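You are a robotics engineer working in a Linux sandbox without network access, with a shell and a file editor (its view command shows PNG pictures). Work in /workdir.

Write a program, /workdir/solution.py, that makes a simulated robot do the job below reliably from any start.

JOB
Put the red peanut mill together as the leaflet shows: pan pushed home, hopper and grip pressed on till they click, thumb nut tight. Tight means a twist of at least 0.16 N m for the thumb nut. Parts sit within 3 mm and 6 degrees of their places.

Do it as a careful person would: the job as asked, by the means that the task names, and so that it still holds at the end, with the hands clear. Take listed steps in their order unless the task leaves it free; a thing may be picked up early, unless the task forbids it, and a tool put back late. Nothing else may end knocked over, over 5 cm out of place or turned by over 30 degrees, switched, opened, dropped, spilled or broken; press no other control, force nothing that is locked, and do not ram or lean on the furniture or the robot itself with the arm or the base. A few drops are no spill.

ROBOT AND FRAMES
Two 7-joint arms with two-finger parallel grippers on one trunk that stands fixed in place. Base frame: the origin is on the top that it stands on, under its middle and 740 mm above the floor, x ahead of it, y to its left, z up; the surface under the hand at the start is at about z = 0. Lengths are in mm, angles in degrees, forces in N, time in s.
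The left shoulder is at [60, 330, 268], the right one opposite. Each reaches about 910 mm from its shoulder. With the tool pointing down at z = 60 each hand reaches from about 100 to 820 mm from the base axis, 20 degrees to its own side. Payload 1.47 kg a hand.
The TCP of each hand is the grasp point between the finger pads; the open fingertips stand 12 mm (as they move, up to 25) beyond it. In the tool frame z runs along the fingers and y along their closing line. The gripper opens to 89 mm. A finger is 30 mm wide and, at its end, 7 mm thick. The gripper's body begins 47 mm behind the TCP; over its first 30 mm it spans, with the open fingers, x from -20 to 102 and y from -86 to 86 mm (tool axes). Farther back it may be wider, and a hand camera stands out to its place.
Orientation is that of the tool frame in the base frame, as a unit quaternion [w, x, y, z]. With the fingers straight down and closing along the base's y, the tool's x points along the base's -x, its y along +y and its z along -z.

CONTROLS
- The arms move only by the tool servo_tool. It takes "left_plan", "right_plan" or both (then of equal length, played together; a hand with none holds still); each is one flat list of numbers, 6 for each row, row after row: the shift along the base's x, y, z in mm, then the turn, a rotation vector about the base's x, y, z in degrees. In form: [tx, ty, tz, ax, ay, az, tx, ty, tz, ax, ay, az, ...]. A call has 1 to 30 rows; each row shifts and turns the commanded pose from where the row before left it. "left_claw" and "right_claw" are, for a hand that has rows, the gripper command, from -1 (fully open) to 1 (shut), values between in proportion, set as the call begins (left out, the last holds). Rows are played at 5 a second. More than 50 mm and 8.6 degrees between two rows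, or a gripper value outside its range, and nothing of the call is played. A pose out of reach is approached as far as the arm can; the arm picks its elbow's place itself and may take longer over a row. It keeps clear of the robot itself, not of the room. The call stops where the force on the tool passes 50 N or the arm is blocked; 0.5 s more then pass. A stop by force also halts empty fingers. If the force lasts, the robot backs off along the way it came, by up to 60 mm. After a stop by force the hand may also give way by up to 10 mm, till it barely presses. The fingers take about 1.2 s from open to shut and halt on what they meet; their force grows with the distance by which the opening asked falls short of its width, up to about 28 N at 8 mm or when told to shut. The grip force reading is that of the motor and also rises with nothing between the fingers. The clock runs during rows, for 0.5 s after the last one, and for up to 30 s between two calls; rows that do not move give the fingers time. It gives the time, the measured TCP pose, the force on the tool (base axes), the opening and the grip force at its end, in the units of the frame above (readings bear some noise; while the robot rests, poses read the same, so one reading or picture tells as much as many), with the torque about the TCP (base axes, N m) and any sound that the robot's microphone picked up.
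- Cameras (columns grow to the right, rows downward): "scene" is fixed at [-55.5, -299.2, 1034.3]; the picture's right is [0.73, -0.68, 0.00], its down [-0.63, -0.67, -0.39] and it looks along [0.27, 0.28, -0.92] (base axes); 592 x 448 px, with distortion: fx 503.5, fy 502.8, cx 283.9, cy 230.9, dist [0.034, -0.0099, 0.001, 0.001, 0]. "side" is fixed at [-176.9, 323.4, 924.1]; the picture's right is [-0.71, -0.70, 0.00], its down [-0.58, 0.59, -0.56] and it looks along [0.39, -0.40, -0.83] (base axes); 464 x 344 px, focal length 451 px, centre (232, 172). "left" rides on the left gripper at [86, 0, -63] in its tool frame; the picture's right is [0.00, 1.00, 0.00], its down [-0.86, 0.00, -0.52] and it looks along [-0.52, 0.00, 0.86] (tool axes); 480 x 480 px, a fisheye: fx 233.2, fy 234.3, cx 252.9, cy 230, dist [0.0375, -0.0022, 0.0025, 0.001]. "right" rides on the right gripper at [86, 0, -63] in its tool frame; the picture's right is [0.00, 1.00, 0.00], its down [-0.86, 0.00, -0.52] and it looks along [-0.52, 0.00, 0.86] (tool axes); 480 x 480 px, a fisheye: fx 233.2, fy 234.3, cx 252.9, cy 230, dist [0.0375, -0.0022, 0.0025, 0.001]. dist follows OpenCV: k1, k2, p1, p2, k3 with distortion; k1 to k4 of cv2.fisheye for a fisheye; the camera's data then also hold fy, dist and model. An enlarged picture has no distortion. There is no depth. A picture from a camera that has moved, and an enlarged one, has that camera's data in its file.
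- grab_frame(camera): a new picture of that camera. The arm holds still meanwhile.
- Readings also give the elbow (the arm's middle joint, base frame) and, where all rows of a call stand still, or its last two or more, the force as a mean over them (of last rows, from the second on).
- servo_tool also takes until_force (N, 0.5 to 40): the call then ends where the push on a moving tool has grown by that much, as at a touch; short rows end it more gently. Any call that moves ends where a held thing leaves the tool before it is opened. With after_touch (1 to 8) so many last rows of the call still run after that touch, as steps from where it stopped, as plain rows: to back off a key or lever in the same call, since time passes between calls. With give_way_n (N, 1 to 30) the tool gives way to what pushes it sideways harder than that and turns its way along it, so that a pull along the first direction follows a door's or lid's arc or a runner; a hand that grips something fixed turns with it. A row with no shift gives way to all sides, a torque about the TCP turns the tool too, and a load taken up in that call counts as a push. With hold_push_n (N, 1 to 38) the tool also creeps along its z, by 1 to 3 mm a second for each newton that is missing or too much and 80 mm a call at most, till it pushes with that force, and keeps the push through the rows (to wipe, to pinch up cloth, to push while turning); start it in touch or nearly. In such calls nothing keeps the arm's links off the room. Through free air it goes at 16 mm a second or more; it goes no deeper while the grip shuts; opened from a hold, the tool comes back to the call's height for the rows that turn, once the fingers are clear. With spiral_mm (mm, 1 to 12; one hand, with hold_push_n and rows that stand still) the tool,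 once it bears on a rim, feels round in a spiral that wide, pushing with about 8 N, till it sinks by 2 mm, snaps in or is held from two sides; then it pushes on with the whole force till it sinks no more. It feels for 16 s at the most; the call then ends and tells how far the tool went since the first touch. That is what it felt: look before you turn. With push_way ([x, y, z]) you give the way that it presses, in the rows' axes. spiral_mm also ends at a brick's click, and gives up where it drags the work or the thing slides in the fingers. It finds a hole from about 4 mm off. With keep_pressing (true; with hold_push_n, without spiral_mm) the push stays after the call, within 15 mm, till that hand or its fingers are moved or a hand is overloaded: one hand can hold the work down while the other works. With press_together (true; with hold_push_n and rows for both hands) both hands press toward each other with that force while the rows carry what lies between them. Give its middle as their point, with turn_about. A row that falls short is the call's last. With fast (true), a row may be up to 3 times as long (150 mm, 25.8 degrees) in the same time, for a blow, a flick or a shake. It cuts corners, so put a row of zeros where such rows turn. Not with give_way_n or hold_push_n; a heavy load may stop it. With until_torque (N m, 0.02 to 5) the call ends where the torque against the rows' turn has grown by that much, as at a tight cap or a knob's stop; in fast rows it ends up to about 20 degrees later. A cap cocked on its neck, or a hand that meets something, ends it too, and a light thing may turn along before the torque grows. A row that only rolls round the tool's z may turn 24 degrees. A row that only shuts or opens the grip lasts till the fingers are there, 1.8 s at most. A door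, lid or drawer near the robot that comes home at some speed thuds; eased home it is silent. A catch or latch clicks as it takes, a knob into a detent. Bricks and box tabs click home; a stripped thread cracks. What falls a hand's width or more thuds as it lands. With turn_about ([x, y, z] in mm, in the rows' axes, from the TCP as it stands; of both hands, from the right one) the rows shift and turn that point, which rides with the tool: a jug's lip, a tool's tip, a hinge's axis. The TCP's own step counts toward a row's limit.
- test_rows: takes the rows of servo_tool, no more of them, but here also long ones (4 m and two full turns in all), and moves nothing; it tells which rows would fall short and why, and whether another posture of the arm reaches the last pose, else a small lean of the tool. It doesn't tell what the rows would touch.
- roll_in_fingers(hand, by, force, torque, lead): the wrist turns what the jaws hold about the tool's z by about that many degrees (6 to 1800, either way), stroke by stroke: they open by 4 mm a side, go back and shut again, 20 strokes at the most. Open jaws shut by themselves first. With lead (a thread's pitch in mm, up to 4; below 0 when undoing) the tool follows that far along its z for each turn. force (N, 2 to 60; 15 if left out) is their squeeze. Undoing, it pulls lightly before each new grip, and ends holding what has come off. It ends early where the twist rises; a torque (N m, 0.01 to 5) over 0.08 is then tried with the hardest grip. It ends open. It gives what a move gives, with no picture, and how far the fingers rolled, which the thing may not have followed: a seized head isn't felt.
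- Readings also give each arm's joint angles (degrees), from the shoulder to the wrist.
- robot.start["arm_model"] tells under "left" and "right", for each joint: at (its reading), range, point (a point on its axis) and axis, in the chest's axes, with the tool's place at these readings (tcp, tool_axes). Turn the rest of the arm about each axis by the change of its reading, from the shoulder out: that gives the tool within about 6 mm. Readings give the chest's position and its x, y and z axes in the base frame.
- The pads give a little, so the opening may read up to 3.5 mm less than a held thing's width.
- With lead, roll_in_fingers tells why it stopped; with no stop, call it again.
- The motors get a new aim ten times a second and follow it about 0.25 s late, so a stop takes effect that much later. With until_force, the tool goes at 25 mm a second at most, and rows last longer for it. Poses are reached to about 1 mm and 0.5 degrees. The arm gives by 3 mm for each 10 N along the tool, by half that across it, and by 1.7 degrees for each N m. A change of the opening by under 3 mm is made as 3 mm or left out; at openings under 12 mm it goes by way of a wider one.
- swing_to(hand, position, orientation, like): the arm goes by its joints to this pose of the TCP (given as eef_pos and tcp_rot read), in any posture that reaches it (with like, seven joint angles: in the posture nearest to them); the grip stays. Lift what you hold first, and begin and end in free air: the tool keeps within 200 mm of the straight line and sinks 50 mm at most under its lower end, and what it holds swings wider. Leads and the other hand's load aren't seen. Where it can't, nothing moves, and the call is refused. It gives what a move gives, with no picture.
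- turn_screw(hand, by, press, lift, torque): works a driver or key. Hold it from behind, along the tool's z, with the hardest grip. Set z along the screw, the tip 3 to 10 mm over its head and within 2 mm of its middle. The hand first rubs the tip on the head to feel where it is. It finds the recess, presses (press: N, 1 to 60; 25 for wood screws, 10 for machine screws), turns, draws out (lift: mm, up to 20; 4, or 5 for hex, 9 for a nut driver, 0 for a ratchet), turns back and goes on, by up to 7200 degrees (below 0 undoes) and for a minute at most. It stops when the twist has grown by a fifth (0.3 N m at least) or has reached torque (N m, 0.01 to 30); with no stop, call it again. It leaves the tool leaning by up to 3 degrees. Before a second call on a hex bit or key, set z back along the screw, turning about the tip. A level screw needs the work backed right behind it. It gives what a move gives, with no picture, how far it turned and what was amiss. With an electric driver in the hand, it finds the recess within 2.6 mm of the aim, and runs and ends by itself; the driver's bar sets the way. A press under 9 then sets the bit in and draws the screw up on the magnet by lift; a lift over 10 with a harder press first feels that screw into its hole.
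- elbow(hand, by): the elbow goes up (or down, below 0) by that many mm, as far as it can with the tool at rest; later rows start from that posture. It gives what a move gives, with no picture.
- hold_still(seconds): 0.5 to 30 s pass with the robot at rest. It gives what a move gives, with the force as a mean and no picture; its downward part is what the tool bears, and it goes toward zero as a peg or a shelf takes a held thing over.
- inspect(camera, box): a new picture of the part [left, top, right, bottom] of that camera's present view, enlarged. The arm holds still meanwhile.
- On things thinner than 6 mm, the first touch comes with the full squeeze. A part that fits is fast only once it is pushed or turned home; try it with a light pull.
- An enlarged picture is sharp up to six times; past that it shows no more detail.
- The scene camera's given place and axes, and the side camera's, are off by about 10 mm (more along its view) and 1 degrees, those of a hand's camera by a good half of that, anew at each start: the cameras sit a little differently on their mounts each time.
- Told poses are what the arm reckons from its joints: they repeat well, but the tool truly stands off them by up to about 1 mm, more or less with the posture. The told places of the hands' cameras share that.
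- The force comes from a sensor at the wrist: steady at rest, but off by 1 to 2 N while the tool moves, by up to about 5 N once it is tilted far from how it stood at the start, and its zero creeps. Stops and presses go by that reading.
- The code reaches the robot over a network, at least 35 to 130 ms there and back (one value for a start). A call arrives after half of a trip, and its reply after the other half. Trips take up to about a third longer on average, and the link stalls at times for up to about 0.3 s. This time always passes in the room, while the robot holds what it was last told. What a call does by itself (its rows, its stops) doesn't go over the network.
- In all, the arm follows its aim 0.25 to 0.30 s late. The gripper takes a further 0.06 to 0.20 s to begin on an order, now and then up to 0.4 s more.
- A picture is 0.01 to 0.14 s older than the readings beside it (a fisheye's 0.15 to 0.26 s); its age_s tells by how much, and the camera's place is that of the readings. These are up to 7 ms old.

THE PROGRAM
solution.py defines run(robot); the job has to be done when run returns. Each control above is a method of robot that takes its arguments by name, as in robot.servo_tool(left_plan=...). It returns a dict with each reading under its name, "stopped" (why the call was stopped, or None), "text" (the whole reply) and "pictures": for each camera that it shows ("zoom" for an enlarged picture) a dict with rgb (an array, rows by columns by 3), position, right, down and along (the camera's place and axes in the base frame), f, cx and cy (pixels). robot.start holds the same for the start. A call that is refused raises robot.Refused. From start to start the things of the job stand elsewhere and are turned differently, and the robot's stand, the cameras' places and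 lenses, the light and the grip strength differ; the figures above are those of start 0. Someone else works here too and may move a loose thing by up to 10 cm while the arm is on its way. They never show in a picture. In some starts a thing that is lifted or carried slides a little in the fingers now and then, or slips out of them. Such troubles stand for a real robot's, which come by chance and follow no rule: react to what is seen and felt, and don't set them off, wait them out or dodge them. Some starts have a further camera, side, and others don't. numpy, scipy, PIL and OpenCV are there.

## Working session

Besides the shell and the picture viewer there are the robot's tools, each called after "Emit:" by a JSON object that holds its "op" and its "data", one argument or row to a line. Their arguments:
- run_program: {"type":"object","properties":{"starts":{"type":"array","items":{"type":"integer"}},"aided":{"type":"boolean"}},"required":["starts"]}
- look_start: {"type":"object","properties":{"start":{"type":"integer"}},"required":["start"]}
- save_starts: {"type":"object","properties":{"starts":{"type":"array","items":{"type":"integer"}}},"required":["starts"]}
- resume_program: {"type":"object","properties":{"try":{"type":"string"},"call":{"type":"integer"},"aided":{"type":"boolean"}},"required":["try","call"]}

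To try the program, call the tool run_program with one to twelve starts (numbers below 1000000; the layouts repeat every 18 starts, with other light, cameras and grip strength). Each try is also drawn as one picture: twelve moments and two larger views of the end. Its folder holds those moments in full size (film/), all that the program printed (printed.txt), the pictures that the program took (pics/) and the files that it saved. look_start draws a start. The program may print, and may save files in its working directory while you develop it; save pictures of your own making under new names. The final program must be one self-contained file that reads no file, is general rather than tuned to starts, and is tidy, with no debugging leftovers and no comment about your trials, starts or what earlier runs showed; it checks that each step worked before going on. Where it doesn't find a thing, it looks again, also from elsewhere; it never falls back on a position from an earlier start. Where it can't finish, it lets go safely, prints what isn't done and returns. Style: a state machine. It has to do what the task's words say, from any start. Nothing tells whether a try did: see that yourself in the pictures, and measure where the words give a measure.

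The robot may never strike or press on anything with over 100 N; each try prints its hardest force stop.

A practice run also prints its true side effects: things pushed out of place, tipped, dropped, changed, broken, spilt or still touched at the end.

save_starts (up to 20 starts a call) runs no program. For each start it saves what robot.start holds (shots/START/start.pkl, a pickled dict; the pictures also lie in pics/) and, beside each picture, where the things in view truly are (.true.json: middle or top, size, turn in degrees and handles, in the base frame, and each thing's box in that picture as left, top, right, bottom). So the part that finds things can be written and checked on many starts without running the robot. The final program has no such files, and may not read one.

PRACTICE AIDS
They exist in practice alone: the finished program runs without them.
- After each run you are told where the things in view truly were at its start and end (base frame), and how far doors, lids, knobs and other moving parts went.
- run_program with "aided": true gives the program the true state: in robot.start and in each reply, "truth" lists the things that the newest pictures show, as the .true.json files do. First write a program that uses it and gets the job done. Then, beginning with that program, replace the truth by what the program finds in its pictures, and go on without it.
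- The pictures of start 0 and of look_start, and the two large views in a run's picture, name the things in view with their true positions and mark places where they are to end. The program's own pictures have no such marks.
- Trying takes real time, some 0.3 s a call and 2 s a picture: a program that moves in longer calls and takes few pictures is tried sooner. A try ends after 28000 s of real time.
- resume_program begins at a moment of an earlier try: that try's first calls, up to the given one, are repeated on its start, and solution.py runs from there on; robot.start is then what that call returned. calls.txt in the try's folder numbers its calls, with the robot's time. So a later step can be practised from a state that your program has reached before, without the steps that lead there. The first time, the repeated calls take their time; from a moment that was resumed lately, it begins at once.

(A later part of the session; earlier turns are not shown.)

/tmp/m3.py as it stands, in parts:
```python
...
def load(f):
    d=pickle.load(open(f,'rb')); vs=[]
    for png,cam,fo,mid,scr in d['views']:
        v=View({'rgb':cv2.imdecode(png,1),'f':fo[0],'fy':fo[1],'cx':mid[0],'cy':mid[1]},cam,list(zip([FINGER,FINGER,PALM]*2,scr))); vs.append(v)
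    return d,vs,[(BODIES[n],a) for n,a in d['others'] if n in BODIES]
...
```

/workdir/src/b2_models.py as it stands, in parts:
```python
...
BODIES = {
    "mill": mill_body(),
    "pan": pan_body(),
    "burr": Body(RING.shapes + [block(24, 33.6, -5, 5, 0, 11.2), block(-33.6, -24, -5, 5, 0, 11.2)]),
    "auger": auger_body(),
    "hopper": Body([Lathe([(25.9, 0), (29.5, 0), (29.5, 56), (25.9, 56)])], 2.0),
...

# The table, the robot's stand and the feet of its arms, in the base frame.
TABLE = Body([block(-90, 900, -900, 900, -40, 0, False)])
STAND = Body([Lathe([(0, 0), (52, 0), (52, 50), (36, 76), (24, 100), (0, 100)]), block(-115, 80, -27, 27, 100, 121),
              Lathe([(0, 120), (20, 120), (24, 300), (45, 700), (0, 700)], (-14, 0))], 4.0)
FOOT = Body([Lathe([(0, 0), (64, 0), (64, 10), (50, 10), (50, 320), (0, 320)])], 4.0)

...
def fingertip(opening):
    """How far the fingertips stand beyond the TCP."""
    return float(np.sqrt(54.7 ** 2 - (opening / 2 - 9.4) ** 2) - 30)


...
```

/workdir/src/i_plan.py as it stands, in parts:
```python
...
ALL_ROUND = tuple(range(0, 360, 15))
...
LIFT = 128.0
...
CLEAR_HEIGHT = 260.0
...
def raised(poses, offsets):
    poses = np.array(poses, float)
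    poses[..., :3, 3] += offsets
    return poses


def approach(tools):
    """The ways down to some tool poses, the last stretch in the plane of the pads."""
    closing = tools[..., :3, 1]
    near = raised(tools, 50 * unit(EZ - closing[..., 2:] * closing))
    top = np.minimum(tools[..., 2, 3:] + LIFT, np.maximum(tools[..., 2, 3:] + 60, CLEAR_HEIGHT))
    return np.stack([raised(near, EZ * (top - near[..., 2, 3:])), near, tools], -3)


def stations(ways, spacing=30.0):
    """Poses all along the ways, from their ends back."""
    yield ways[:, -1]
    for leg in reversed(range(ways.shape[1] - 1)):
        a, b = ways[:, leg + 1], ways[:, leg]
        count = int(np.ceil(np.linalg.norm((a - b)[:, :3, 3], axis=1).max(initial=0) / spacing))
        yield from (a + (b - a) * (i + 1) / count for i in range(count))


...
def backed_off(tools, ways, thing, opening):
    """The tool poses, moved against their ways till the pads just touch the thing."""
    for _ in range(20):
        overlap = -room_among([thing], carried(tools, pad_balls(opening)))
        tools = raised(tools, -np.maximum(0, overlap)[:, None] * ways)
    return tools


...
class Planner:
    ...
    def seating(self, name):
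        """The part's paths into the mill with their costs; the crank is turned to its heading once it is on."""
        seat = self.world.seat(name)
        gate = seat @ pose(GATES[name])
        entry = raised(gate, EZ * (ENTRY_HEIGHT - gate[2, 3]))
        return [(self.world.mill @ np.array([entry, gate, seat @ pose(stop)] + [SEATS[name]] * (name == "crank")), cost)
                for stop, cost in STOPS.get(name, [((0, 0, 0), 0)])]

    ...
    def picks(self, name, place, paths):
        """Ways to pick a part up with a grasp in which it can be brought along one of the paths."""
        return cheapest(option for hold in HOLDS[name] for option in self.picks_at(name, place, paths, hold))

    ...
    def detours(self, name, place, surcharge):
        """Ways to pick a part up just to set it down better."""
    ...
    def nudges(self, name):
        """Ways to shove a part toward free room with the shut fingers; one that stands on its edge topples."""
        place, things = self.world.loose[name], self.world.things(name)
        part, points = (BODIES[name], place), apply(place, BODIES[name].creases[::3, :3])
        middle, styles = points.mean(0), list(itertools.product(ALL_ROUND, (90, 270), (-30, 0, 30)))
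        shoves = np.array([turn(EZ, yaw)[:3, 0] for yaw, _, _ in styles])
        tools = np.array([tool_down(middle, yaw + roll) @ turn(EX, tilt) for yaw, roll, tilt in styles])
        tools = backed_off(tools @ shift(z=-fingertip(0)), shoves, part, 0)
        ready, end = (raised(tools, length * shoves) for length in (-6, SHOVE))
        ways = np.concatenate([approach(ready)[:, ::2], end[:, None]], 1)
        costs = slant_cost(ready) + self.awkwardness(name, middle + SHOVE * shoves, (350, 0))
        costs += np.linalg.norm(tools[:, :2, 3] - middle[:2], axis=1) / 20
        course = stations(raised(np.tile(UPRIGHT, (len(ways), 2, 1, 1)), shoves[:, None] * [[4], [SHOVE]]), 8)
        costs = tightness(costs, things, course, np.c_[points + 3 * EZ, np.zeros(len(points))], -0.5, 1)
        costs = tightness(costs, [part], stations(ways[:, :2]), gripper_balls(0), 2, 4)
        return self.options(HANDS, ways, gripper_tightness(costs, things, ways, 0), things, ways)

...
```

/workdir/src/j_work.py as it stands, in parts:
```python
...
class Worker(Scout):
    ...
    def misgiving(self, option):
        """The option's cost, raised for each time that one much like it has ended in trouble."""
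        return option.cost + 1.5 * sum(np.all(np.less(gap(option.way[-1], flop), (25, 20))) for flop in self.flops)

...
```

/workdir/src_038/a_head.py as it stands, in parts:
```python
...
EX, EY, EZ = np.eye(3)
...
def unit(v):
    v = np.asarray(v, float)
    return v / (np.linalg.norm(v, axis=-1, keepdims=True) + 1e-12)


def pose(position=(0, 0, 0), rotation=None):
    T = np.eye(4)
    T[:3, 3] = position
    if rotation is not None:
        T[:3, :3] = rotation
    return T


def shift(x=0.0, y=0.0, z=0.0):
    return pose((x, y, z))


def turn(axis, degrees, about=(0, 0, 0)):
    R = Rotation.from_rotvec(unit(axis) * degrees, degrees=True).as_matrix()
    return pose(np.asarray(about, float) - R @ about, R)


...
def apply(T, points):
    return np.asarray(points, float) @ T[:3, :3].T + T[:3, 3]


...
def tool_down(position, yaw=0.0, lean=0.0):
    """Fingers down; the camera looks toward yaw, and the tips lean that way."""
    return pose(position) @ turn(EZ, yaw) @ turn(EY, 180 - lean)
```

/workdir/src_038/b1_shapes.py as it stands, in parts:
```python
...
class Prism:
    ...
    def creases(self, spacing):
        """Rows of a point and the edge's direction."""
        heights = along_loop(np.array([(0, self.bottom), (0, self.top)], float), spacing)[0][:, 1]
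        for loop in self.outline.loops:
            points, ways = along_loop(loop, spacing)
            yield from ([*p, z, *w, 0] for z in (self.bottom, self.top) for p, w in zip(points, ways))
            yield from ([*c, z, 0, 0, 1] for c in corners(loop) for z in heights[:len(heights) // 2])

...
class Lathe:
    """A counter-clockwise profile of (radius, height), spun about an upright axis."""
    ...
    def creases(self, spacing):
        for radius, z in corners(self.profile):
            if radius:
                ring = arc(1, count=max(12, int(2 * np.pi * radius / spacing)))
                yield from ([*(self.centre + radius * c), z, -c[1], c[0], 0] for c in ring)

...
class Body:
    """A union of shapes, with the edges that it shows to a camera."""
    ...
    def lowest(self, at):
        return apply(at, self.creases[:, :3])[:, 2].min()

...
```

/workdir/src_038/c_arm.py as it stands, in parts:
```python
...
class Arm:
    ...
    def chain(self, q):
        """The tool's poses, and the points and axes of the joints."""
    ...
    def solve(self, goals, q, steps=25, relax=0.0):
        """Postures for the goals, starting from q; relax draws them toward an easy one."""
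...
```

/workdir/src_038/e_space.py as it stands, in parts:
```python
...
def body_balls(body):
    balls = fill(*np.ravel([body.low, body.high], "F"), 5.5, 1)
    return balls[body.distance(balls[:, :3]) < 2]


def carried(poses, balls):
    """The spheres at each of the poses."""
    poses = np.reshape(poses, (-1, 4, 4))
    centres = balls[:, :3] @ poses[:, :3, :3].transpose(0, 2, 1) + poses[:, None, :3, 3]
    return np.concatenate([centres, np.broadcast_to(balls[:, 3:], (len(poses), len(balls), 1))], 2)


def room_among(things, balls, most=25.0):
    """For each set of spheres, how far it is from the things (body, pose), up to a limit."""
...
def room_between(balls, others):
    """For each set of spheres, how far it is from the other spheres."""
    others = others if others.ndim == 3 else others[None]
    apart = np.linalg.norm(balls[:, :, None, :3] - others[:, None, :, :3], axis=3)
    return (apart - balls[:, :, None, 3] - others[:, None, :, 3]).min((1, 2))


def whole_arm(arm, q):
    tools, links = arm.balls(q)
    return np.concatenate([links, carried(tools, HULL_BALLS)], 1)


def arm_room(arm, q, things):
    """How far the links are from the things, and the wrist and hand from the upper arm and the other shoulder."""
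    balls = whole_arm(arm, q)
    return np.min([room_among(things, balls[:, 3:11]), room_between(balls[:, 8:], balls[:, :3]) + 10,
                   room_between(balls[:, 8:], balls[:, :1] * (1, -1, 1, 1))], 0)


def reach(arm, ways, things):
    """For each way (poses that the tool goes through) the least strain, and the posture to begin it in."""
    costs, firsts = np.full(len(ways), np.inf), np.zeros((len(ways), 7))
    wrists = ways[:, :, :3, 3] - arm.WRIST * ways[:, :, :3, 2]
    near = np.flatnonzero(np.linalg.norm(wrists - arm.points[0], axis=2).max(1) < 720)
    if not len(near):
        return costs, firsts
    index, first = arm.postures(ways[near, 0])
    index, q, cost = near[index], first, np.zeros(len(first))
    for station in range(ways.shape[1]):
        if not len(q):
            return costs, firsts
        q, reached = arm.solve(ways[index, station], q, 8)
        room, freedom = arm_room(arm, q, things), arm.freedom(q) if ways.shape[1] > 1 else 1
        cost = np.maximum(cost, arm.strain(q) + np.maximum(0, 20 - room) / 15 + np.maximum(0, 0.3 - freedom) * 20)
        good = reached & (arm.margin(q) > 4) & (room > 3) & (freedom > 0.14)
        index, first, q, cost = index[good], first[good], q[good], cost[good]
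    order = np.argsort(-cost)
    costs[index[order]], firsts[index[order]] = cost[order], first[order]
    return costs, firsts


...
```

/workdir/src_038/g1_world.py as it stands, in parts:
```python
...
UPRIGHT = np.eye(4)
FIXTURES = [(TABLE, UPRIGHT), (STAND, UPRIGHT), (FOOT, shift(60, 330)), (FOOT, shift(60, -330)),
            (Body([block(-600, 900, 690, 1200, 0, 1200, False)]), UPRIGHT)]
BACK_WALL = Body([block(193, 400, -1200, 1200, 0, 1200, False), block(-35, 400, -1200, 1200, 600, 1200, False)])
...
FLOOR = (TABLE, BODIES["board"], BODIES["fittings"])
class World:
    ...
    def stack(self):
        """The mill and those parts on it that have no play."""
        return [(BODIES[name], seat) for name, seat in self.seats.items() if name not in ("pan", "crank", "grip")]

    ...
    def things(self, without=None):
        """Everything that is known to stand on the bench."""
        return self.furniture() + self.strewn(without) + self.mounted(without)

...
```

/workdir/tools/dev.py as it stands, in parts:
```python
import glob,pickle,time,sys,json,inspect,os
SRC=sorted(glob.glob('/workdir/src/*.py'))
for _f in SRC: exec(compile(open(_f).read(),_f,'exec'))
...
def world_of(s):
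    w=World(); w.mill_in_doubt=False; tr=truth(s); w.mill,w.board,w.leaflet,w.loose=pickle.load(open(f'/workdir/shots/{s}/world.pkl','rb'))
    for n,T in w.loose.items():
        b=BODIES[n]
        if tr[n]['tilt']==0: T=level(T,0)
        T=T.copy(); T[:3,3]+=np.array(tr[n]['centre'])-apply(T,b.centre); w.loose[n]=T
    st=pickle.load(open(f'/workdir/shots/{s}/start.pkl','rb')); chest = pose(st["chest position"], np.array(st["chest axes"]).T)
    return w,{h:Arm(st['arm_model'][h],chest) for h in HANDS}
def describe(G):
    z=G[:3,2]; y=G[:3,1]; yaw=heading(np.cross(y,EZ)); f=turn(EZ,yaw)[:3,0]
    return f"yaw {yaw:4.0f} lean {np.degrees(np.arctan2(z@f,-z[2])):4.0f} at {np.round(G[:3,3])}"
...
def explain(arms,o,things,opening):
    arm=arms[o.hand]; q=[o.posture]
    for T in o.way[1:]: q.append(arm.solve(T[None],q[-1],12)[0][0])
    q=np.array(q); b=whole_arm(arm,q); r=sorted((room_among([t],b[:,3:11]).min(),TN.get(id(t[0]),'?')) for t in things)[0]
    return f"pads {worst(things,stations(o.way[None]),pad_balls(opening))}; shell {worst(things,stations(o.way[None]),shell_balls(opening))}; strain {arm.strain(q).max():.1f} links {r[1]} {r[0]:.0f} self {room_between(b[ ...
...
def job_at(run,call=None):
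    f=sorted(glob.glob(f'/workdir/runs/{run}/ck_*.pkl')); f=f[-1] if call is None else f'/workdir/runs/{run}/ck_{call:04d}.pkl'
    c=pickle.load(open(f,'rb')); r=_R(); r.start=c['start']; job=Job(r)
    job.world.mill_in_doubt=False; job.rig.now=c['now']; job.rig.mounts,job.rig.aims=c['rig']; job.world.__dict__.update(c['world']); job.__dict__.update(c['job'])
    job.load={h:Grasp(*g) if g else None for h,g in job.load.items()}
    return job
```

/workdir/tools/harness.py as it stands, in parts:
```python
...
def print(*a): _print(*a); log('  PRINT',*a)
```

```bash
cd /workdir; python3 - <<'E'
p='src/b2_models.py'; s=open(p).read()
s=s.replace("FOOT = Body([Lathe([(0, 0), (64, 0), (64, 10), (50, 10), (50, 320), (0, 320)])], 4.0)",
"FOOT = Body([Lathe([(0, 0), (66, 0), (66, 320), (0, 320)])], 4.0)\nFEET = np.array([(60, 330, 0), (60, -330, 0)], float)")
s=s.replace("# The table, the robot's stand and the feet of its arms, in the base frame.","# The table, the robot's stand and the feet of its arms with the room that it leaves round them, in the base frame.")
open(p,'w').write(s)
p='src/g1_world.py'; s=open(p).read()
s=s.replace("""FIXTURES = [(TABLE, UPRIGHT), (STAND, UPRIGHT), (FOOT, shift(60, 330)), (FOOT, shift(60, -330)),
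""","""FIXTURES = [(TABLE, UPRIGHT), (STAND, UPRIGHT), *((FOOT, pose(foot)) for foot in FEET),
""")
open(p,'w').write(s)
p='src/e_space.py'; s=open(p).read()
old=s[s.index('def arm_room'):s.index('def reach')]
new='''def arm_room(arm, q, things):
    """How far the links are from the things, and the wrist and hand from the feet, upper arm and other shoulder."""
    balls = whole_arm(arm, q)
    return np.min([room_among(things, balls[:, 3:11]), room_between(balls[:, 8:], balls[:, :3]) + 15,
                   room_among([(FOOT, pose(foot)) for foot in FEET], balls[:, 8:11], 45) - 17,
                   room_between(balls[:, 8:], balls[:, :1] * (1, -1, 1, 1)) - 30], 0)


'''
s=s.replace(old,new); open(p,'w').write(s)
E
cat > /tmp/map.py <<'E'
exec(open('/workdir/tools/dev.py').read())
from multiprocessing import Pool
w,arms=world_of(5); w.loose={}
def lay(name,x,y,tilt,yaw):
    b=BODIES[name]; T=turn(EZ,yaw)@turn(EY,tilt)@pose(-b.centre); T=shift(x,y,-b.lowest(T))@T
    if room_among([(BODIES['board'],w.board)],carried(T,body_balls(b)*(1,1,1,0)))[0]<0: T=shift(z=8)@T
    return T
def cell(a):
    name,x,y,tilt,yaw=a; T=lay(*a); b=BODIES[name]
    if room_among([t for t in w.things(name) if t[0] not in FLOOR],np.c_[apply(T,b.creases[:,:3]),np.zeros(len(b.creases))][None])[0]<-1: return '   .  '
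    w.loose={name:T}; pl=Planner(arms,w)
    o=pl.detours(name,T,0); s=f"{o[0].hand[0]}{o[0].cost:<2.0f}" if o else '-- '
    if o and o[0].cost<12 and len(o)>3: return ' '+s+'  '
    n=pl.nudges(name)
    return ' '+s+(f"{n[0].hand[0].upper()}{min(9,n[0].cost/2):.0f}" if n else '##')
if __name__=='__main__':
  xs=eval(os.environ.get('XS','range(240,-50,-40)')); ys=eval(os.environ.get('YS','range(480,-10,-40)'))
  for spec in sys.argv[1:]:
    name,tilt,yaw=spec.split(':'); t=time.time()
    with Pool(2) as p: r=p.map(cell,[(name,x,y,float(tilt),float(yaw)) for x in xs for y in ys],1)
    print(spec,round(time.time()-t)); print('    '+''.join(f"{y:5d} " for y in ys))
    for i,x in enumerate(xs): print(f"{x:4d}"+''.join(r[i*len(ys):(i+1)*len(ys)]))
E
export OMP_NUM_THREADS=1 OPENBLAS_NUM_THREADS=1; python3 /tmp/map.py cover:0:0 auger:90:0 auger:90:90
```

```text
cover:0:0 36
      480   440   400   360   320   280   240   200   160   120    80    40     0 
 240 l4    l3    l3    l3    r3    r2    r2    r1    r1    r1    r1      .     .  
 200 l6    l4    l4    r4    r4    r3    r3    r2    r1    r1    r1      .     .  
 160 l7    l6    l8    l17L9 -- ## r6    r4    r3    r2    r1    r1    r1    r2   
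 120 l11   l9      .     .     .     .   r6 L9 r3    r2    r1    r1    r2    r2   
  80 -- ## l15##   .     .     .     .     .   l5    r3    r2    r2    r3      .  
  40 -- ## l19##   .     .     .     .     .   r6    l4    r3    r3      .     .  
   0 l13## l10     .     .     .     .   l7    r5    l4    r4      .     .     .  
 -40 l11   l8    l8    l7    l7    r6    r5    l4    l3    l3    l6      .     .  
auger:90:0 52
      480   440   400   360   320   280   240   200   160   120    80    40     0 
 240 l3    l2    l2    l2    l2    l2    l2    l2    l2    l2    l2    r4      .  
 200 l4    l3    l3    l3    r3    l3    l2    l2    l2    l2    l2    r3      .  
 160 l5    l4    l3      .     .     .   l3    l3    r3    l3    l2    l3    r3   
 120 l6    l5      .     .     .     .   l4    r3    r2    r2    l2    r2    l3   
  80 l10## l5      .     .     .     .   l4    l4    r3    r2    r2      .     .  
  40 -- ## l6      .     .     .     .   l8 ## l4    r3    r2    r3      .     .  
   0 l26## l26L9 l26##   .     .     .   l22## l5    r4    r3    r4      .     .  
 -40 l24L7 l17L5 l19L8 l23L9   .   l22L9 l9    l7    r5    r4    l15L5   .     .  
auger:90:90 50
      480   440   400   360   320   280   240   200   160   120    80    40     0 
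 240 l21L3 l19L3 l6    l4    l4    l3    r3    r3    r2    r2    r2      .     .  
 200 l22L4 l20R4 l7    l5    l5    l3    r5    r3    r3    r2    r2    r2    r2   
 160 l25L5 l21L6 l10   l9    l7    l9    l9    r5    r3    r3    r2    r2    r2   
 120 l27## l26##   .     .     .     .   l19L8 l9    r5    r4    r3    r2    r2   
  80 -- ##   .     .     .     .     .     .   l21R3 l9    r7    r4    r2    r5 ##
  40 -- ##   .     .     .     .     .     .   l21R3 l10   l8      .     .     .  
   0 l30## l27##   .     .     .     .   l20R7 l10   l8    l6      .     .     .  
 -40 l27L6 l24L7 l11   l10   l7    l11   l9    l8    l6    l5      .     .     .  
```

```bash
cd /workdir; cat > /tmp/polar.py <<'E'
exec(open('/tmp/map.py').read().split("if __name__")[0])
def touching(name,a,tilt,yaw,extra):
    b=BODIES[name]
    for r in range(60,200,2):
        x,y=60+r*np.cos(np.radians(a)),330+r*np.sin(np.radians(a)); T=lay(name,x,y,tilt,yaw+a)
        if room_among([(FOOT,shift(60,330))],np.c_[apply(T,b.creases[:,:3]),np.zeros(len(b.creases))][None],60)[0]>extra: return name,x,y,tilt,yaw+a
if __name__=='__main__':
  angs=range(-150,151,30); print(' '*18+''.join(f"{a:5d} " for a in angs))
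  for spec in sys.argv[1:]:
    name,tilt,yaw=spec.split(':')
    for extra in (0,25):
        t=time.time()
        with Pool(2) as p: r=p.map(cell,[touching(name,a,float(tilt),float(yaw),extra) for a in angs],1)
        print(f"{spec:14s} {extra:2d} "+''.join(r),round(time.time()-t))
E
export OMP_NUM_THREADS=1 OPENBLAS_NUM_THREADS=1; python3 /tmp/polar.py cover:0:0 auger:90:90 auger:90:0 nut:0:0 grip:83:90 burr:0:0 crank:0:90 pan:0:0 hopper:90:90
```

```text
                   -150  -120   -90   -60   -30     0    30    60    90   120   150 
cover:0:0       0  l7    -- ## -- ## -- ## -- ## -- ## -- ## -- ## -- ## -- ## l8    4
cover:0:0      25  r5    r5    r6    r5    r5    r5    l10   l10   -- ## l9    l7    5
auger:90:90     0  -- ## -- ## -- ## -- ## -- ## -- ## -- ## -- ## -- ## -- ## -- ## 7
auger:90:90    25  -- ## l5    l5    l5    l5    l7 ## -- ## -- ## l9 ## l5    l5    7
auger:90:0      0  l3    l4    l4    r3    r3    r3    l4    l18## -- ## -- ## l4    8
auger:90:0     25  l3    l3    l4    r3    r4    r3    l3    l15## -- ## l24## l3    7
nut:0:0         0  l11## -- ## -- ## -- ## -- ## -- ## -- ## -- ## -- ## -- ## l12## 3
nut:0:0        25  r6    l8    l9 L9 r7 L9 r6 L9 l9 L9 l17L9 l17## l18## l10   l8    4
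grip:83:90      0  -- ## -- ## -- ## -- ## -- ## -- ## -- ## -- ## -- ## -- ## -- ## 3
grip:83:90     25  -- ## l9 L9 l9 L9 l10L9 l11L9 -- L9 -- ## -- ## -- ## -- L9 l9 ## 4
burr:0:0        0  l5    l6    l6 ## l6 ## -- ## l6    l6    -- ## -- ## l10## l6    4
burr:0:0       25  l4    l4    l5    r5    l5    l5    l5    l6    -- ## l8    l5    6
crank:0:90      0  -- ## r14## -- ## -- ## -- ## -- ## -- ## -- ## -- ## -- ## -- ## 2
crank:0:90     25  l10   l8    -- R6 -- R6 -- R7 -- L9 -- R6 l18L9 l18## -- ## -- L9 3
pan:0:0         0  r6    l11## l6 ## r7 ## r6 ## l7 ## l8 ## l7 ## l7 ## -- ## l8    2
pan:0:0        25  l5    l6    l5    r5    r4    l5 R5 l5    l7    l7    l9 L8 l8    3
hopper:90:90    0  -- ## -- ## -- ## -- ## -- ## -- ## -- ## -- ## -- ## -- ## -- ## 3
hopper:90:90   25  l5    l4    l4    l4    l5 R6 l4    l10   l21## -- ## l5    l4    4
```

```bash
cd /workdir; python3 - <<'E'
p='src/i_plan.py'; s=open(p).read()
old=s[s.index('def approach'):s.index('def stations')]
new='''def approach(tools):
    """The ways down to some tool poses, the last stretch in the plane of the pads; they slant in toward a foot."""
    closing, spots = tools[..., :3, 1], tools[..., :3, 3]
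    near = raised(tools, 50 * unit(EZ - closing[..., 2:] * closing))
    top = np.minimum(spots[..., 2:] + LIFT, np.maximum(spots[..., 2:] + 60, CLEAR_HEIGHT))
    out = (spots - FEET[(spots[..., 1] < 0).astype(int)]) * (1, 1, 0)
    aside = unit(unit(out) + 0.5 * EX) * np.maximum(0, 175 - np.linalg.norm(out, axis=-1, keepdims=True))
    return np.stack([raised(near, aside + EZ * (top - near[..., 2, 3:])), near, tools], -3)


'''
s=s.replace(old,new)
old=s[s.index('        middle, styles = points.mean(0)'):s.index('        tools = backed_off(tools @ shift(z=-fingertip(0)), shoves')]
new='''        middle = points.mean(0)
        styles = list(itertools.product(ALL_ROUND, (90, 270), (-30, 0, 30), (-60, -40, 0, 40)))
        shoves = np.array([turn(EZ, style[0])[:3, 0] for style in styles])
        tools = np.array([tool_down(middle, yaw + roll, lean) @ turn(EX, tilt) for yaw, roll, tilt, lean in styles])
        tools = raised(tools, np.maximum(0, 4 + 15 * np.abs(tools[:, 2, :1]) - middle[2]) * EZ)
'''
s=s.replace(old,new)
open(p,'w').write(s)
E
export OMP_NUM_THREADS=1 OPENBLAS_NUM_THREADS=1; python3 /tmp/polar.py cover:0:0 auger:90:90 auger:90:0 nut:0:0 grip:83:90 burr:0:0 crank:0:90 pan:0:0 hopper:90:90
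```

```text
                   -150  -120   -90   -60   -30     0    30    60    90   120   150 
cover:0:0       0  r6    -- R5 r7 L5 r6    r6    r6 R5 l18L5 -- L6 -- ## l17L6 l8    5
cover:0:0      25  r5    r6    r4    r3    r3    r4    r6    l10   l15## l10   l7    6
auger:90:90     0  -- L7 -- R6 -- ## -- ## -- R6 -- R5 -- ## -- ## -- ## -- ## -- ## 9
auger:90:90    25  r18L5 l5    r4    r5    r4    l7    -- R5 -- L5 -- ## l9    l5    8
auger:90:0      0  l3    l4    r4    r3    r3    r3    l4    l16L6 -- ## l17L7 l4    9
auger:90:0     25  l3    l3    l4    r3    r4    r3    l3    l14L5 -- ## l24L6 l3    9
nut:0:0         0  r11   -- L5 -- L5 -- R5 -- R4 -- L5 -- L5 -- L6 -- ## -- L6 l12L6 5
nut:0:0        25  r6    r6    r6    r6    r5    r6    r8    l14L4 l13## l10   l8    5
grip:83:90      0  -- R6 -- R6 -- L6 -- R6 -- R5 -- R5 -- L6 -- L7 -- ## -- L7 -- ## 5
grip:83:90     25  -- L5 l9 L4 r9 L4 l10R4 l11R4 -- R4 -- R4 -- L5 -- ## l12L6 l9 L6 6
burr:0:0        0  l5    l6    l6    r5    r5    r5    l6    l16L6 -- L8 l10L6 l6    5
burr:0:0       25  l4    l4    r3    r3    r3    r3    l5    l6    l13## l7    l5    6
crank:0:90      0  -- ## r13## -- ## -- ## -- ## -- ## -- ## -- ## -- ## -- ## -- ## 5
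crank:0:90     25  l10   l8    l14R5 -- L5 r11R5 r8    r8    l15L6 l17## -- L7 -- L6 5
pan:0:0         0  r6    l7    l6    r5 R5 r4 L5 l7    l8 L6 l7 L6 l7 ## -- L7 l8    4
pan:0:0        25  l5    l6    l5    r4    r4    l5    r3    l7    l7    l11L6 l8    3
hopper:90:90    0  -- L8 -- L6 -- R5 -- L6 -- L6 -- R6 -- R6 -- L6 -- ## -- ## -- L7 5
hopper:90:90   25  l5    l4    l4    r3    l5 L4 l4    l10   l21L5 -- L6 l7    l4    5
```

```bash
cd /workdir; python3 - <<'E'
p='src/i_plan.py'; s=open(p).read()
s=s.replace("""        tools = raised(tools, np.maximum(0, 4 + 15 * np.abs(tools[:, 2, :1]) - middle[2]) * EZ)
""","""        tools = raised(tools, np.maximum(0, points[:, 2].min() + 3 + 15 * np.abs(tools[:, 2, :1]) - middle[2]) * EZ)
""")
open(p,'w').write(s)
E
grep -n "auger" runs/038_start82/log.txt | head -5; sed -n '/auger pick/,/auger carry/p' runs/038_start82/log.txt | cut -c1-200 | head -40; python3 tools/show.py 038_start82 0297 0300
```

```text
9:   examine 93 auger [0.19, 0.18] w0.16 n331 [333.7  81.   49.1] tilt 77 yaw -99 
10:   examine 99 auger [0.43, 0.52] w0.38 n375 [ 180.6 -354.6   15.5] tilt 92 yaw 81 
65:260 auger pick (sim 442, real 625)
67:   confirm 267 auger [0.43] w0.33 n166 [0.7 0.2 0.1] [-0.  -0.1 -0.2] 
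68:   confirm 270 auger [0.47] w0.34 n164 [-0.3 -0.3  0.2] [-0.  -0.1 -0.1] 
260 auger pick (sim 442, real 625)
   begin right cost 11.8 w31 yaw -15 lean 45 at [-20.1   5.4  44.8] q [-36, -35, -22, 164, 17, 88, -125]
   confirm 267 auger [0.43] w0.33 n166 [0.7 0.2 0.1] [-0.  -0.1 -0.2] 
   confirm 270 auger [0.47] w0.34 n164 [-0.3 -0.3  0.2] [-0.  -0.1 -0.1] 
  PRINT auger, pick: the right hand met something on its way to the auger
!! TROUBLE
271 auger recover (sim 472, real 671)
273 auger seek (sim 478, real 677)
   examine 287 auger [0.27] w0.01 n82 [ 449.3 -120.2   54.6] tilt 8 yaw 0 
   examine 293 auger [0.42, 0.51] w0.36 n377 [ 180.1 -354.4   15.4] tilt 92 yaw 81 
293 auger pick (sim 504, real 711)
   begin right cost 11.8 w31 yaw -15 lean 45 at [-20.1   5.4  44.8] q [-36, -35, -22, 164, 17, 88, -125]
   confirm 297 auger [0.45] w0.32 n166 [ 1.2  1.2 -0. ] [-0.  -0.2 -0.3] 
   confirm 300 auger [0.48] w0.36 n165 [-0.7 -0.6  0.1] [-0. -0.  0.] 
  PRINT auger, pick: the right hand met something on its way to the auger
!! TROUBLE
301 auger recover (sim 521, real 735)
303 auger seek (sim 528, real 740)
   examine 315 auger [0.42, 0.53] w0.39 n375 [ 180.3 -355.    15.7] tilt 91 yaw 93 
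315 auger pick (sim 543, real 760)
   begin right cost 14.2 w19 yaw 150 lean -105 at [-21.   12.1  69.8] q [5, -31, -11, 156, -13, 87, 102]
   confirm 319 auger [0.49] w0.33 n109 [-0.2  0.   0.1] [-0. -0. -0.] 
   confirm 322 auger [0.55] w0.46 n149 [0.2 0.3 0.4] [ 0.1  0.3 -0.1] 
   > 324 r  p [186.0, -382.8, 36.3] F [-1.4, -1.0, 0.3] w 18.8
326 auger carry (sim 568, real 793)
```

View /workdir/view/a.png

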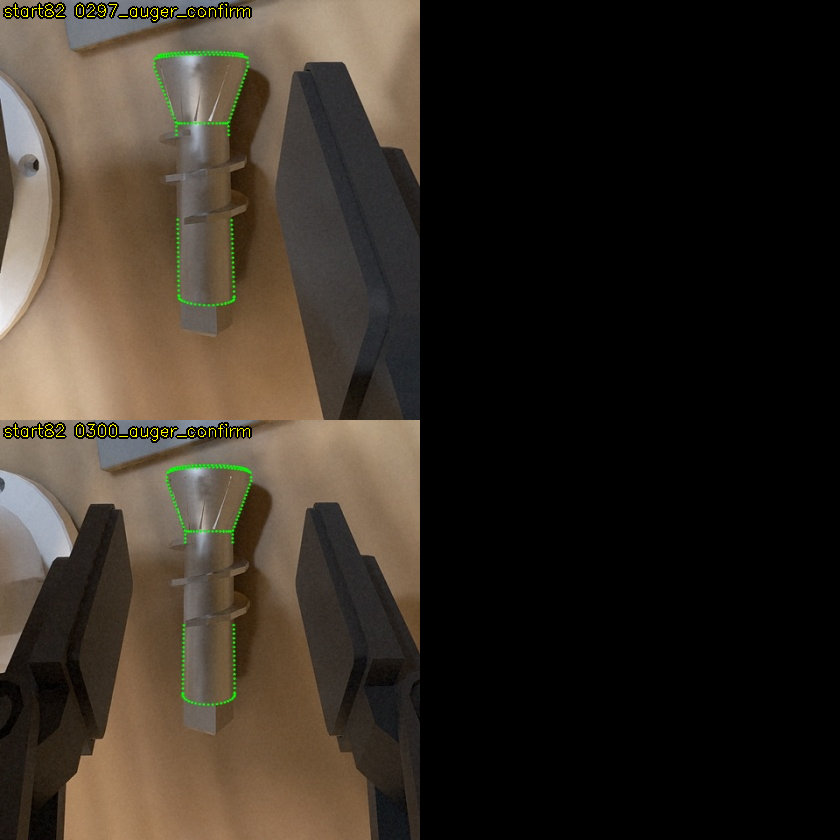

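```bash
cd /workdir; sed -i 's/return option.cost + 1.5 \* sum(/return option.cost + 3 * sum(/' src/j_work.py; cat > /tmp/m2.py <<'E'
exec(open('/workdir/tools/dev.py').read())
for run,call in (('038_start82',260),('038_start77',497)):
    job=job_at(run,call); name=job.part
    place=job.world.loose[name]; things=job.world.things(name)
    o=job.planner.picks(name,place,job.planner.seating(name))
    print('picks',len(o))
    for e in o[:4]: print(e.hand,round(e.cost,1),describe(e.detail.pose),explain(job.rig.arms,e,things,e.detail.width+14), e.way[0][:3,3])
    o=job.planner.detours(name,place,3)
    print('detours',len(o))
    for e in o[:4]: print(e.hand,round(e.cost,1),describe(e.detail.pose),explain(job.rig.arms,e,things,e.detail.width+14))
    o=job.planner.nudges(name)
    print('nudges',len(o))
    for e in o[:3]: print(e.hand,round(e.cost,1),describe(e.way[-1]),explain(job.rig.arms,e,things,0), e.way[2][:3,3]-e.way[1][:3,3])
job=job_at('038_start82',260); arm=job.rig.arms['right']; q=np.array([-36, -35, -22, 164, 17, 88, -125.])
T=arm.chain(q)[0][0]
for dz in (0,40,78,128):
    qq,ok=arm.solve((shift(z=-dz)@T)[None],q,20); b=whole_arm(arm,qq); print(dz,ok,qq.round(),room_among([(FOOT,pose(FEET[1]))],b[:,8:11],80)+16,room_between(b[:,8:],b[:,:3]))
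E
python3 /tmp/m2.py; cat /tmp/t6.py
```

```text
exec(open('/workdir/tools/dev.py').read())
for s in map(int,sys.argv[1:]):
    w,arms=world_of(s); pl=Planner(arms,w); out=[]
    for n in ORDER:
        t=time.time(); o=pl.picks(n,w.loose[n],pl.seating(n))
        if o: out.append(f"{n} {o[0].cost:.1f}")
        else:
            d=pl.detours(n,w.loose[n],3); out.append(f"{n} DETOUR {d[0].cost:.1f}" if d else f"{n} NONE")
        del w.loose[n]; w.seats[n]=w.seat(n)
    print(s,' | '.join(out),flush=True)Traceback (most recent call last):
  File "/tmp/m2.py", line 4, in <module>
    place=job.world.loose[name]; things=job.world.things(name)
          ~~~~~~~~~~~~~~~^^^^^^
KeyError: 'burr'
```

```bash
cd /workdir; sed -i "s/for run,call in (('038_start82',260),('038_start77',497)):/for run,call in (('038_start82',293),('038_start77',497)):/; s/name=job.part/name=next(n for n in ORDER if n in job.world.loose)/" /tmp/m2.py; python3 /tmp/m2.py;  export OMP_NUM_THREADS=1 OPENBLAS_NUM_THREADS=1; (python3 /tmp/t6.py 0 1 2 3 4 5 6 7 8 > /tmp/a.txt & python3 /tmp/t6.py 9 10 11 12 13 14 15 16 17 > /tmp/b.txt; wait); cat /tmp/a.txt /tmp/b.txt
```

```text
picks 7
right 11.5 yaw    0 lean   60 at [-20.   0.  81.] pads table 6.0; shell foot 6.2; strain 8.7 links clutter 17 self 35 q [-49, 18, -28, 157, -146, -42, -5] [ 217.88 -404.81  162.53]
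right 13.3 yaw    0 lean   75 at [-18.   0.  86.] pads table 4.2; shell foot 2.6; strain 9.4 links ? 25 self 22 q [-38, 2, -27, 163, -156, -30, 18] [ 214.68 -411.05  160.13]
right 14.5 yaw  180 lean  -75 at [-18.   0.  86.] pads table 4.2; shell foot 2.6; strain 9.8 links ? 25 self 22 q [-35, 2, -30, 163, -156, -30, -162] [ 214.68 -411.05  160.13]
right 15.4 yaw  -15 lean   75 at [-20.   5.  82.] pads table 2.1; shell foot 17.6; strain 11.8 links ? 25 self 52 q [-26, 13, -22, 152, -163, -39, 43] [ 230.02 -408.97  162.28]
detours 27
right 12.3 yaw  -15 lean   45 at [-20.   5.  52.] pads table 3.1; shell foot 8.3; strain 3.4 links clutter 16 self 52 q [-27, -5, -31, 168, 26, 61, -148]
right 14.5 yaw  150 lean -105 at [-21.  12.  70.] pads table 1.4; shell table 18.2; strain 3.2 links ? 25 self 67 q [5, -14, -14, 169, -16, 57, 105]
right 14.5 yaw    0 lean   60 at [-20.   0.  81.] pads table 6.0; shell foot 6.2; strain 8.7 links clutter 17 self 35 q [-49, 18, -28, 157, -146, -42, -5]
right 17.4 yaw  180 lean  -75 at [-18.   0.  86.] pads table 4.2; shell foot 2.6; strain 9.8 links ? 25 self 22 q [-35, 2, -30, 163, -156, -30, -162]
nudges 29
left 8.0 yaw  165 lean    0 at [ 188. -327.   37.] pads board 5.2; shell board 20.5; strain 1.2 links ? 25 self 280 q [65, 42, 15, 103, 25, 11, 36] [-10.61 -39.6    0.  ]
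left 8.2 yaw  180 lean    0 at [ 187. -324.   37.] pads board 5.2; shell foot 9.9; strain 1.1 links ? 25 self 271 q [75, 40, 6, 106, 22, 5, 57] [ -0. -41.   0.]
left 8.5 yaw  150 lean    0 at [ 189. -325.   37.] pads board 5.2; shell board 20.5; strain 1.1 links ? 25 self 292 q [65, 42, 13, 98, 35, 23, 13] [-20.5  -35.51   0.  ]
picks 3
right 7.9 yaw  -60 lean  -60 at [ 5. -8. 31.] pads table 10.9; shell table 23.4; strain 3.7 links ? 25 self 209 q [80, 29, -3, 128, 124, 46, -157] [119.91 169.55 160.77]
right 8.6 yaw  -45 lean  -60 at [ 8. -8. 32.] pads foot 2.6; shell table 24.1; strain 2.5 links ? 25 self 234 q [71, 32, 2, 122, 100, 51, -150] [123.89 170.98 161.51]
right 10.7 yaw  -75 lean  -60 at [ 2. -9. 31.] pads table 10.9; shell stand 15.4; strain 6.3 links stand 11 self 196 q [85, 27, -2, 131, 149, 40, -166] [116.41 168.33 160.78]
detours 3
right 9.7 yaw  -45 lean  -60 at [ 8. -8. 27.] pads foot 3.7; shell table 19.0; strain 2.5 links ? 25 self 234 q [70, 33, 2, 121, 100, 51, -151]
right 10.2 yaw  -60 lean  -60 at [ 5. -9. 26.] pads table 5.9; shell table 18.3; strain 3.8 links ? 25 self 209 q [80, 30, -3, 128, 124, 46, -157]
right 13.3 yaw  -75 lean  -60 at [  3. -10.  26.] pads table 5.8; shell stand 14.4; strain 6.4 links stand 11 self 196 q [85, 28, -3, 131, 149, 41, -166]
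nudges 12
right 9.8 yaw  -45 lean  -60 at [ 93. 223.  29.] pads table 4.4; shell board 12.5; strain 2.5 links ? 25 self 270 q [65, 33, 7, 121, 98, 48, -151] [-28.99 -28.99   0.  ]
left 10.0 yaw  105 lean   40 at [ 84. 221.  32.] pads table 4.5; shell table 7.1; strain 2.2 links ? 25 self 84 q [77, -6, -1, 166, 1, 60, 1] [-39.6  -10.61   0.  ]
left 10.2 yaw  -70 lean  -46 at [ 87. 221.  30.] pads table 2.9; shell foot 12.3; strain 1.5 links ? 25 self 64 q [63, 3, -3, 161, 10, 64, 153] [-41.   0.   0.]
0 [ True] [[ -36.  -35.  -22.  164.   17.   88. -125.]] [96.] [0.03]
40 [ True] [[ -35.  -28.  -23.  167.   18.   79. -130.]] [89.11] [21.76]
78 [ True] [[ -32.  -19.  -25.  168.   21.   71. -136.]] [90.02] [48.64]
128 [ True] [[ -26.   -3.  -28.  167.   30.   61. -147.]] [95.72] [66.02]
0 pan 11.7 | burr 5.6 | auger 1.6 | hopper 1.6 | cover 2.3 | crank 1.7 | nut 1.4 | grip 4.7
1 pan 2.0 | burr 3.7 | auger 7.7 | hopper 1.4 | cover 2.4 | crank 2.1 | nut 1.4 | grip 3.0
2 pan 2.7 | burr 3.9 | auger 1.0 | hopper 1.7 | cover 2.1 | crank 2.4 | nut 1.8 | grip 5.0
3 pan 9.4 | burr 4.4 | auger 1.2 | hopper 1.3 | cover 1.9 | crank 2.3 | nut 2.5 | grip 3.2
4 pan 2.8 | burr 4.0 | auger 0.8 | hopper 1.6 | cover 2.4 | crank 2.2 | nut 1.4 | grip 4.5
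5 pan 3.4 | burr 3.4 | auger 1.7 | hopper 0.9 | cover 1.9 | crank 4.6 | nut 1.4 | grip 5.1
6 pan 2.1 | burr 3.7 | auger 0.9 | hopper 1.0 | cover 2.6 | crank 2.4 | nut 1.4 | grip 4.4
7 pan 6.8 | burr 3.7 | auger 1.1 | hopper 1.2 | cover 1.9 | crank 3.2 | nut 1.4 | grip 7.4
8 pan 2.7 | burr 3.1 | auger 0.8 | hopper 1.1 | cover 1.9 | crank 1.7 | nut DETOUR 12.2 | grip 3.4
9 pan 2.1 | burr 3.3 | auger 4.9 | hopper 1.0 | cover 2.2 | crank 2.3 | nut 12.0 | grip 3.1
10 pan 2.7 | burr 2.9 | auger 8.6 | hopper 1.2 | cover 2.5 | crank 2.4 | nut 1.4 | grip 3.4
11 pan 1.9 | burr 2.9 | auger 1.0 | hopper 1.5 | cover 2.9 | crank 3.9 | nut 1.6 | grip 2.6
12 pan 10.8 | burr 3.0 | auger 3.4 | hopper 1.2 | cover 2.1 | crank 3.2 | nut 1.4 | grip 3.8
13 pan 2.7 | burr 3.7 | auger 0.8 | hopper 1.1 | cover 1.9 | crank 2.3 | nut 5.3 | grip 4.1
14 pan 3.9 | burr 3.9 | auger 1.6 | hopper 1.0 | cover 1.9 | crank 2.8 | nut 1.5 | grip 5.2
15 pan 4.7 | burr 4.1 | auger 1.0 | hopper 1.6 | cover 1.9 | crank 2.1 | nut DETOUR 5.3 | grip 6.8
16 pan 1.9 | burr 3.3 | auger 8.0 | hopper 1.3 | cover 2.8 | crank NONE | nut 1.4 | grip 3.1
17 pan 2.0 | burr 3.7 | auger 0.8 | hopper 1.0 | cover 2.6 | crank 2.1 | nut 1.4 | grip 3.7
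```

```bash
cd /workdir; export OMP_NUM_THREADS=1 OPENBLAS_NUM_THREADS=1; sed "s#/workdir/src/#/workdir/src_038/#" tools/dev.py > /tmp/dev38.py; sed "s#/workdir/tools/dev.py#/tmp/dev38.py#" /tmp/t6.py > /tmp/t6old.py; (python3 /tmp/t6old.py 0 1 3 8 9 > /tmp/a2.txt & python3 /tmp/t6old.py 10 12 15 16 > /tmp/b2.txt; wait); cat /tmp/a2.txt /tmp/b2.txt; python3 - <<'E'
import pickle,numpy as np
out,st=pickle.load(open('runs/041_start77/probe.pkl','rb'))
print(st['arm_model']['right']['range'])
c=pickle.load(open('runs/038_start82/ck_0271.pkl','rb')); n=c['now']; print(n['text'][:700]); print(c['rig'][1]['right'][:3,3])
E
grep -E "crank" runs/0*_start{16,34,70}/log.txt | grep -E "examine|begin|nudge|set_down" | cut -c1-170 | tail
```

```text
0 pan 3.8 | burr 5.6 | auger 1.5 | hopper 1.3 | cover 2.3 | crank 1.7 | nut 1.4 | grip 4.7
1 pan 2.0 | burr 3.7 | auger 7.7 | hopper 1.4 | cover 2.4 | crank 2.1 | nut 1.4 | grip 3.0
3 pan 2.9 | burr 4.4 | auger 1.2 | hopper 1.3 | cover 1.9 | crank 2.3 | nut 2.5 | grip 3.2
8 pan 2.7 | burr 3.1 | auger 0.8 | hopper 1.1 | cover 1.9 | crank 1.7 | nut DETOUR 12.1 | grip 3.4
9 pan 2.1 | burr 3.3 | auger 4.9 | hopper 1.0 | cover 2.2 | crank 2.3 | nut 12.0 | grip 3.1
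10 pan 2.7 | burr 2.9 | auger 8.6 | hopper 1.2 | cover 2.5 | crank 2.4 | nut 1.4 | grip 3.4
12 pan 10.8 | burr 3.0 | auger 3.4 | hopper 1.2 | cover 2.1 | crank 3.2 | nut 1.4 | grip 3.8
15 pan 4.7 | burr 4.1 | auger 1.0 | hopper 1.6 | cover 1.9 | crank 2.1 | nut DETOUR 5.3 | grip 6.8
16 pan 1.9 | burr 3.3 | auger 11.7 | hopper 1.3 | cover 2.7 | crank NONE | nut 1.4 | grip 3.1
[[-175.0, 175.0], [-116.0, 118.0], [-175.0, 175.0], [-3.0, 181.0], [-175.0, 175.0], [-95.0, 178.0], [-175.0, 175.0]]
time: 471.7
left_eef_pos: [315.0, -30.8, 332.0]
left_tcp_rot: [-0.046, 0.932, -0.338, -0.125]
left_force: [-0.4, 0.3, 0.2]
left_wrist_torque: [-0.04, -0.07, -0.01]
left_width: 88.8
left_grasp_force: 0.0
left_joint angles: [57.8, 5.9, -5.3, 91.1, 3.8, 98.0, 12.7]
left_elbow: [108.2, 262.7, 554.4]
right_eef_pos: [190.0, -356.9, 50.1]
right_tcp_rot: [-0.335, 0.755, 0.512, 0.236]
right_force: [1.0, -0.7, -1.5]
right_wrist_torque: [0.24, 0.13, 0.08]
right_width: 44.8
right_grasp_force: 0.1
right_joint angles: [-31.1, -9.8, -26.0, 169.3, 24.5, 63.4, -143.3]
right_elbow: [45.2, -348.0, 565.1]
right hand out of reach, approached as far as the arm can: row 8 (row 8: the arm would meet the robot's bod
[ 185.55704101 -356.27957258   35.98430361]
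runs/026_start34/log.txt:   examine 102 crank [0.22, 0.21] n749 [ 124.2 -215.1   28.2] tilt 26 yaw -166 
runs/026_start34/log.txt:   examine 108 crank [0.14, 0.41] n318 [296.9 219.   11.9] tilt 7 yaw -1 
runs/028_start34/log.txt:   examine 90 crank [0.26, 0.32] n723 [ 417.1 -163.7   25.3] tilt 27 yaw -146 
runs/028_start34/log.txt:   examine 96 crank [0.16, 0.14] n706 [ 127.9 -222.    13.7] tilt 11 yaw -165 
runs/028_start34/log.txt:   examine 102 crank [0.23, 0.19] n727 [ 124.2 -217.3   25. ] tilt 23 yaw -164 
runs/028_start34/log.txt:   examine 108 crank [0.22, 0.17] n534 [ 119.1 -227.1    7.2] tilt 20 yaw -162 
runs/037_start70/log.txt:   examine 82 crank [0.55, 0.67] w0.53 n714 [ 422.4 -159.4   25.9] tilt 27 yaw -145 
runs/037_start70/log.txt:   examine 512 crank [0.56, 0.57] w0.52 n714 [ 422.9 -159.9   25.7] tilt 26 yaw -145 
runs/037_start70/log.txt:   examine 574 crank [0.56, 0.57] w0.52 n713 [ 422.7 -159.8   25.8] tilt 26 yaw -145 
runs/037_start70/log.txt:   examine 653 crank [0.55, 0.56] w0.50 n713 [ 422.5 -160.    25.9] tilt 26 yaw -145 
```

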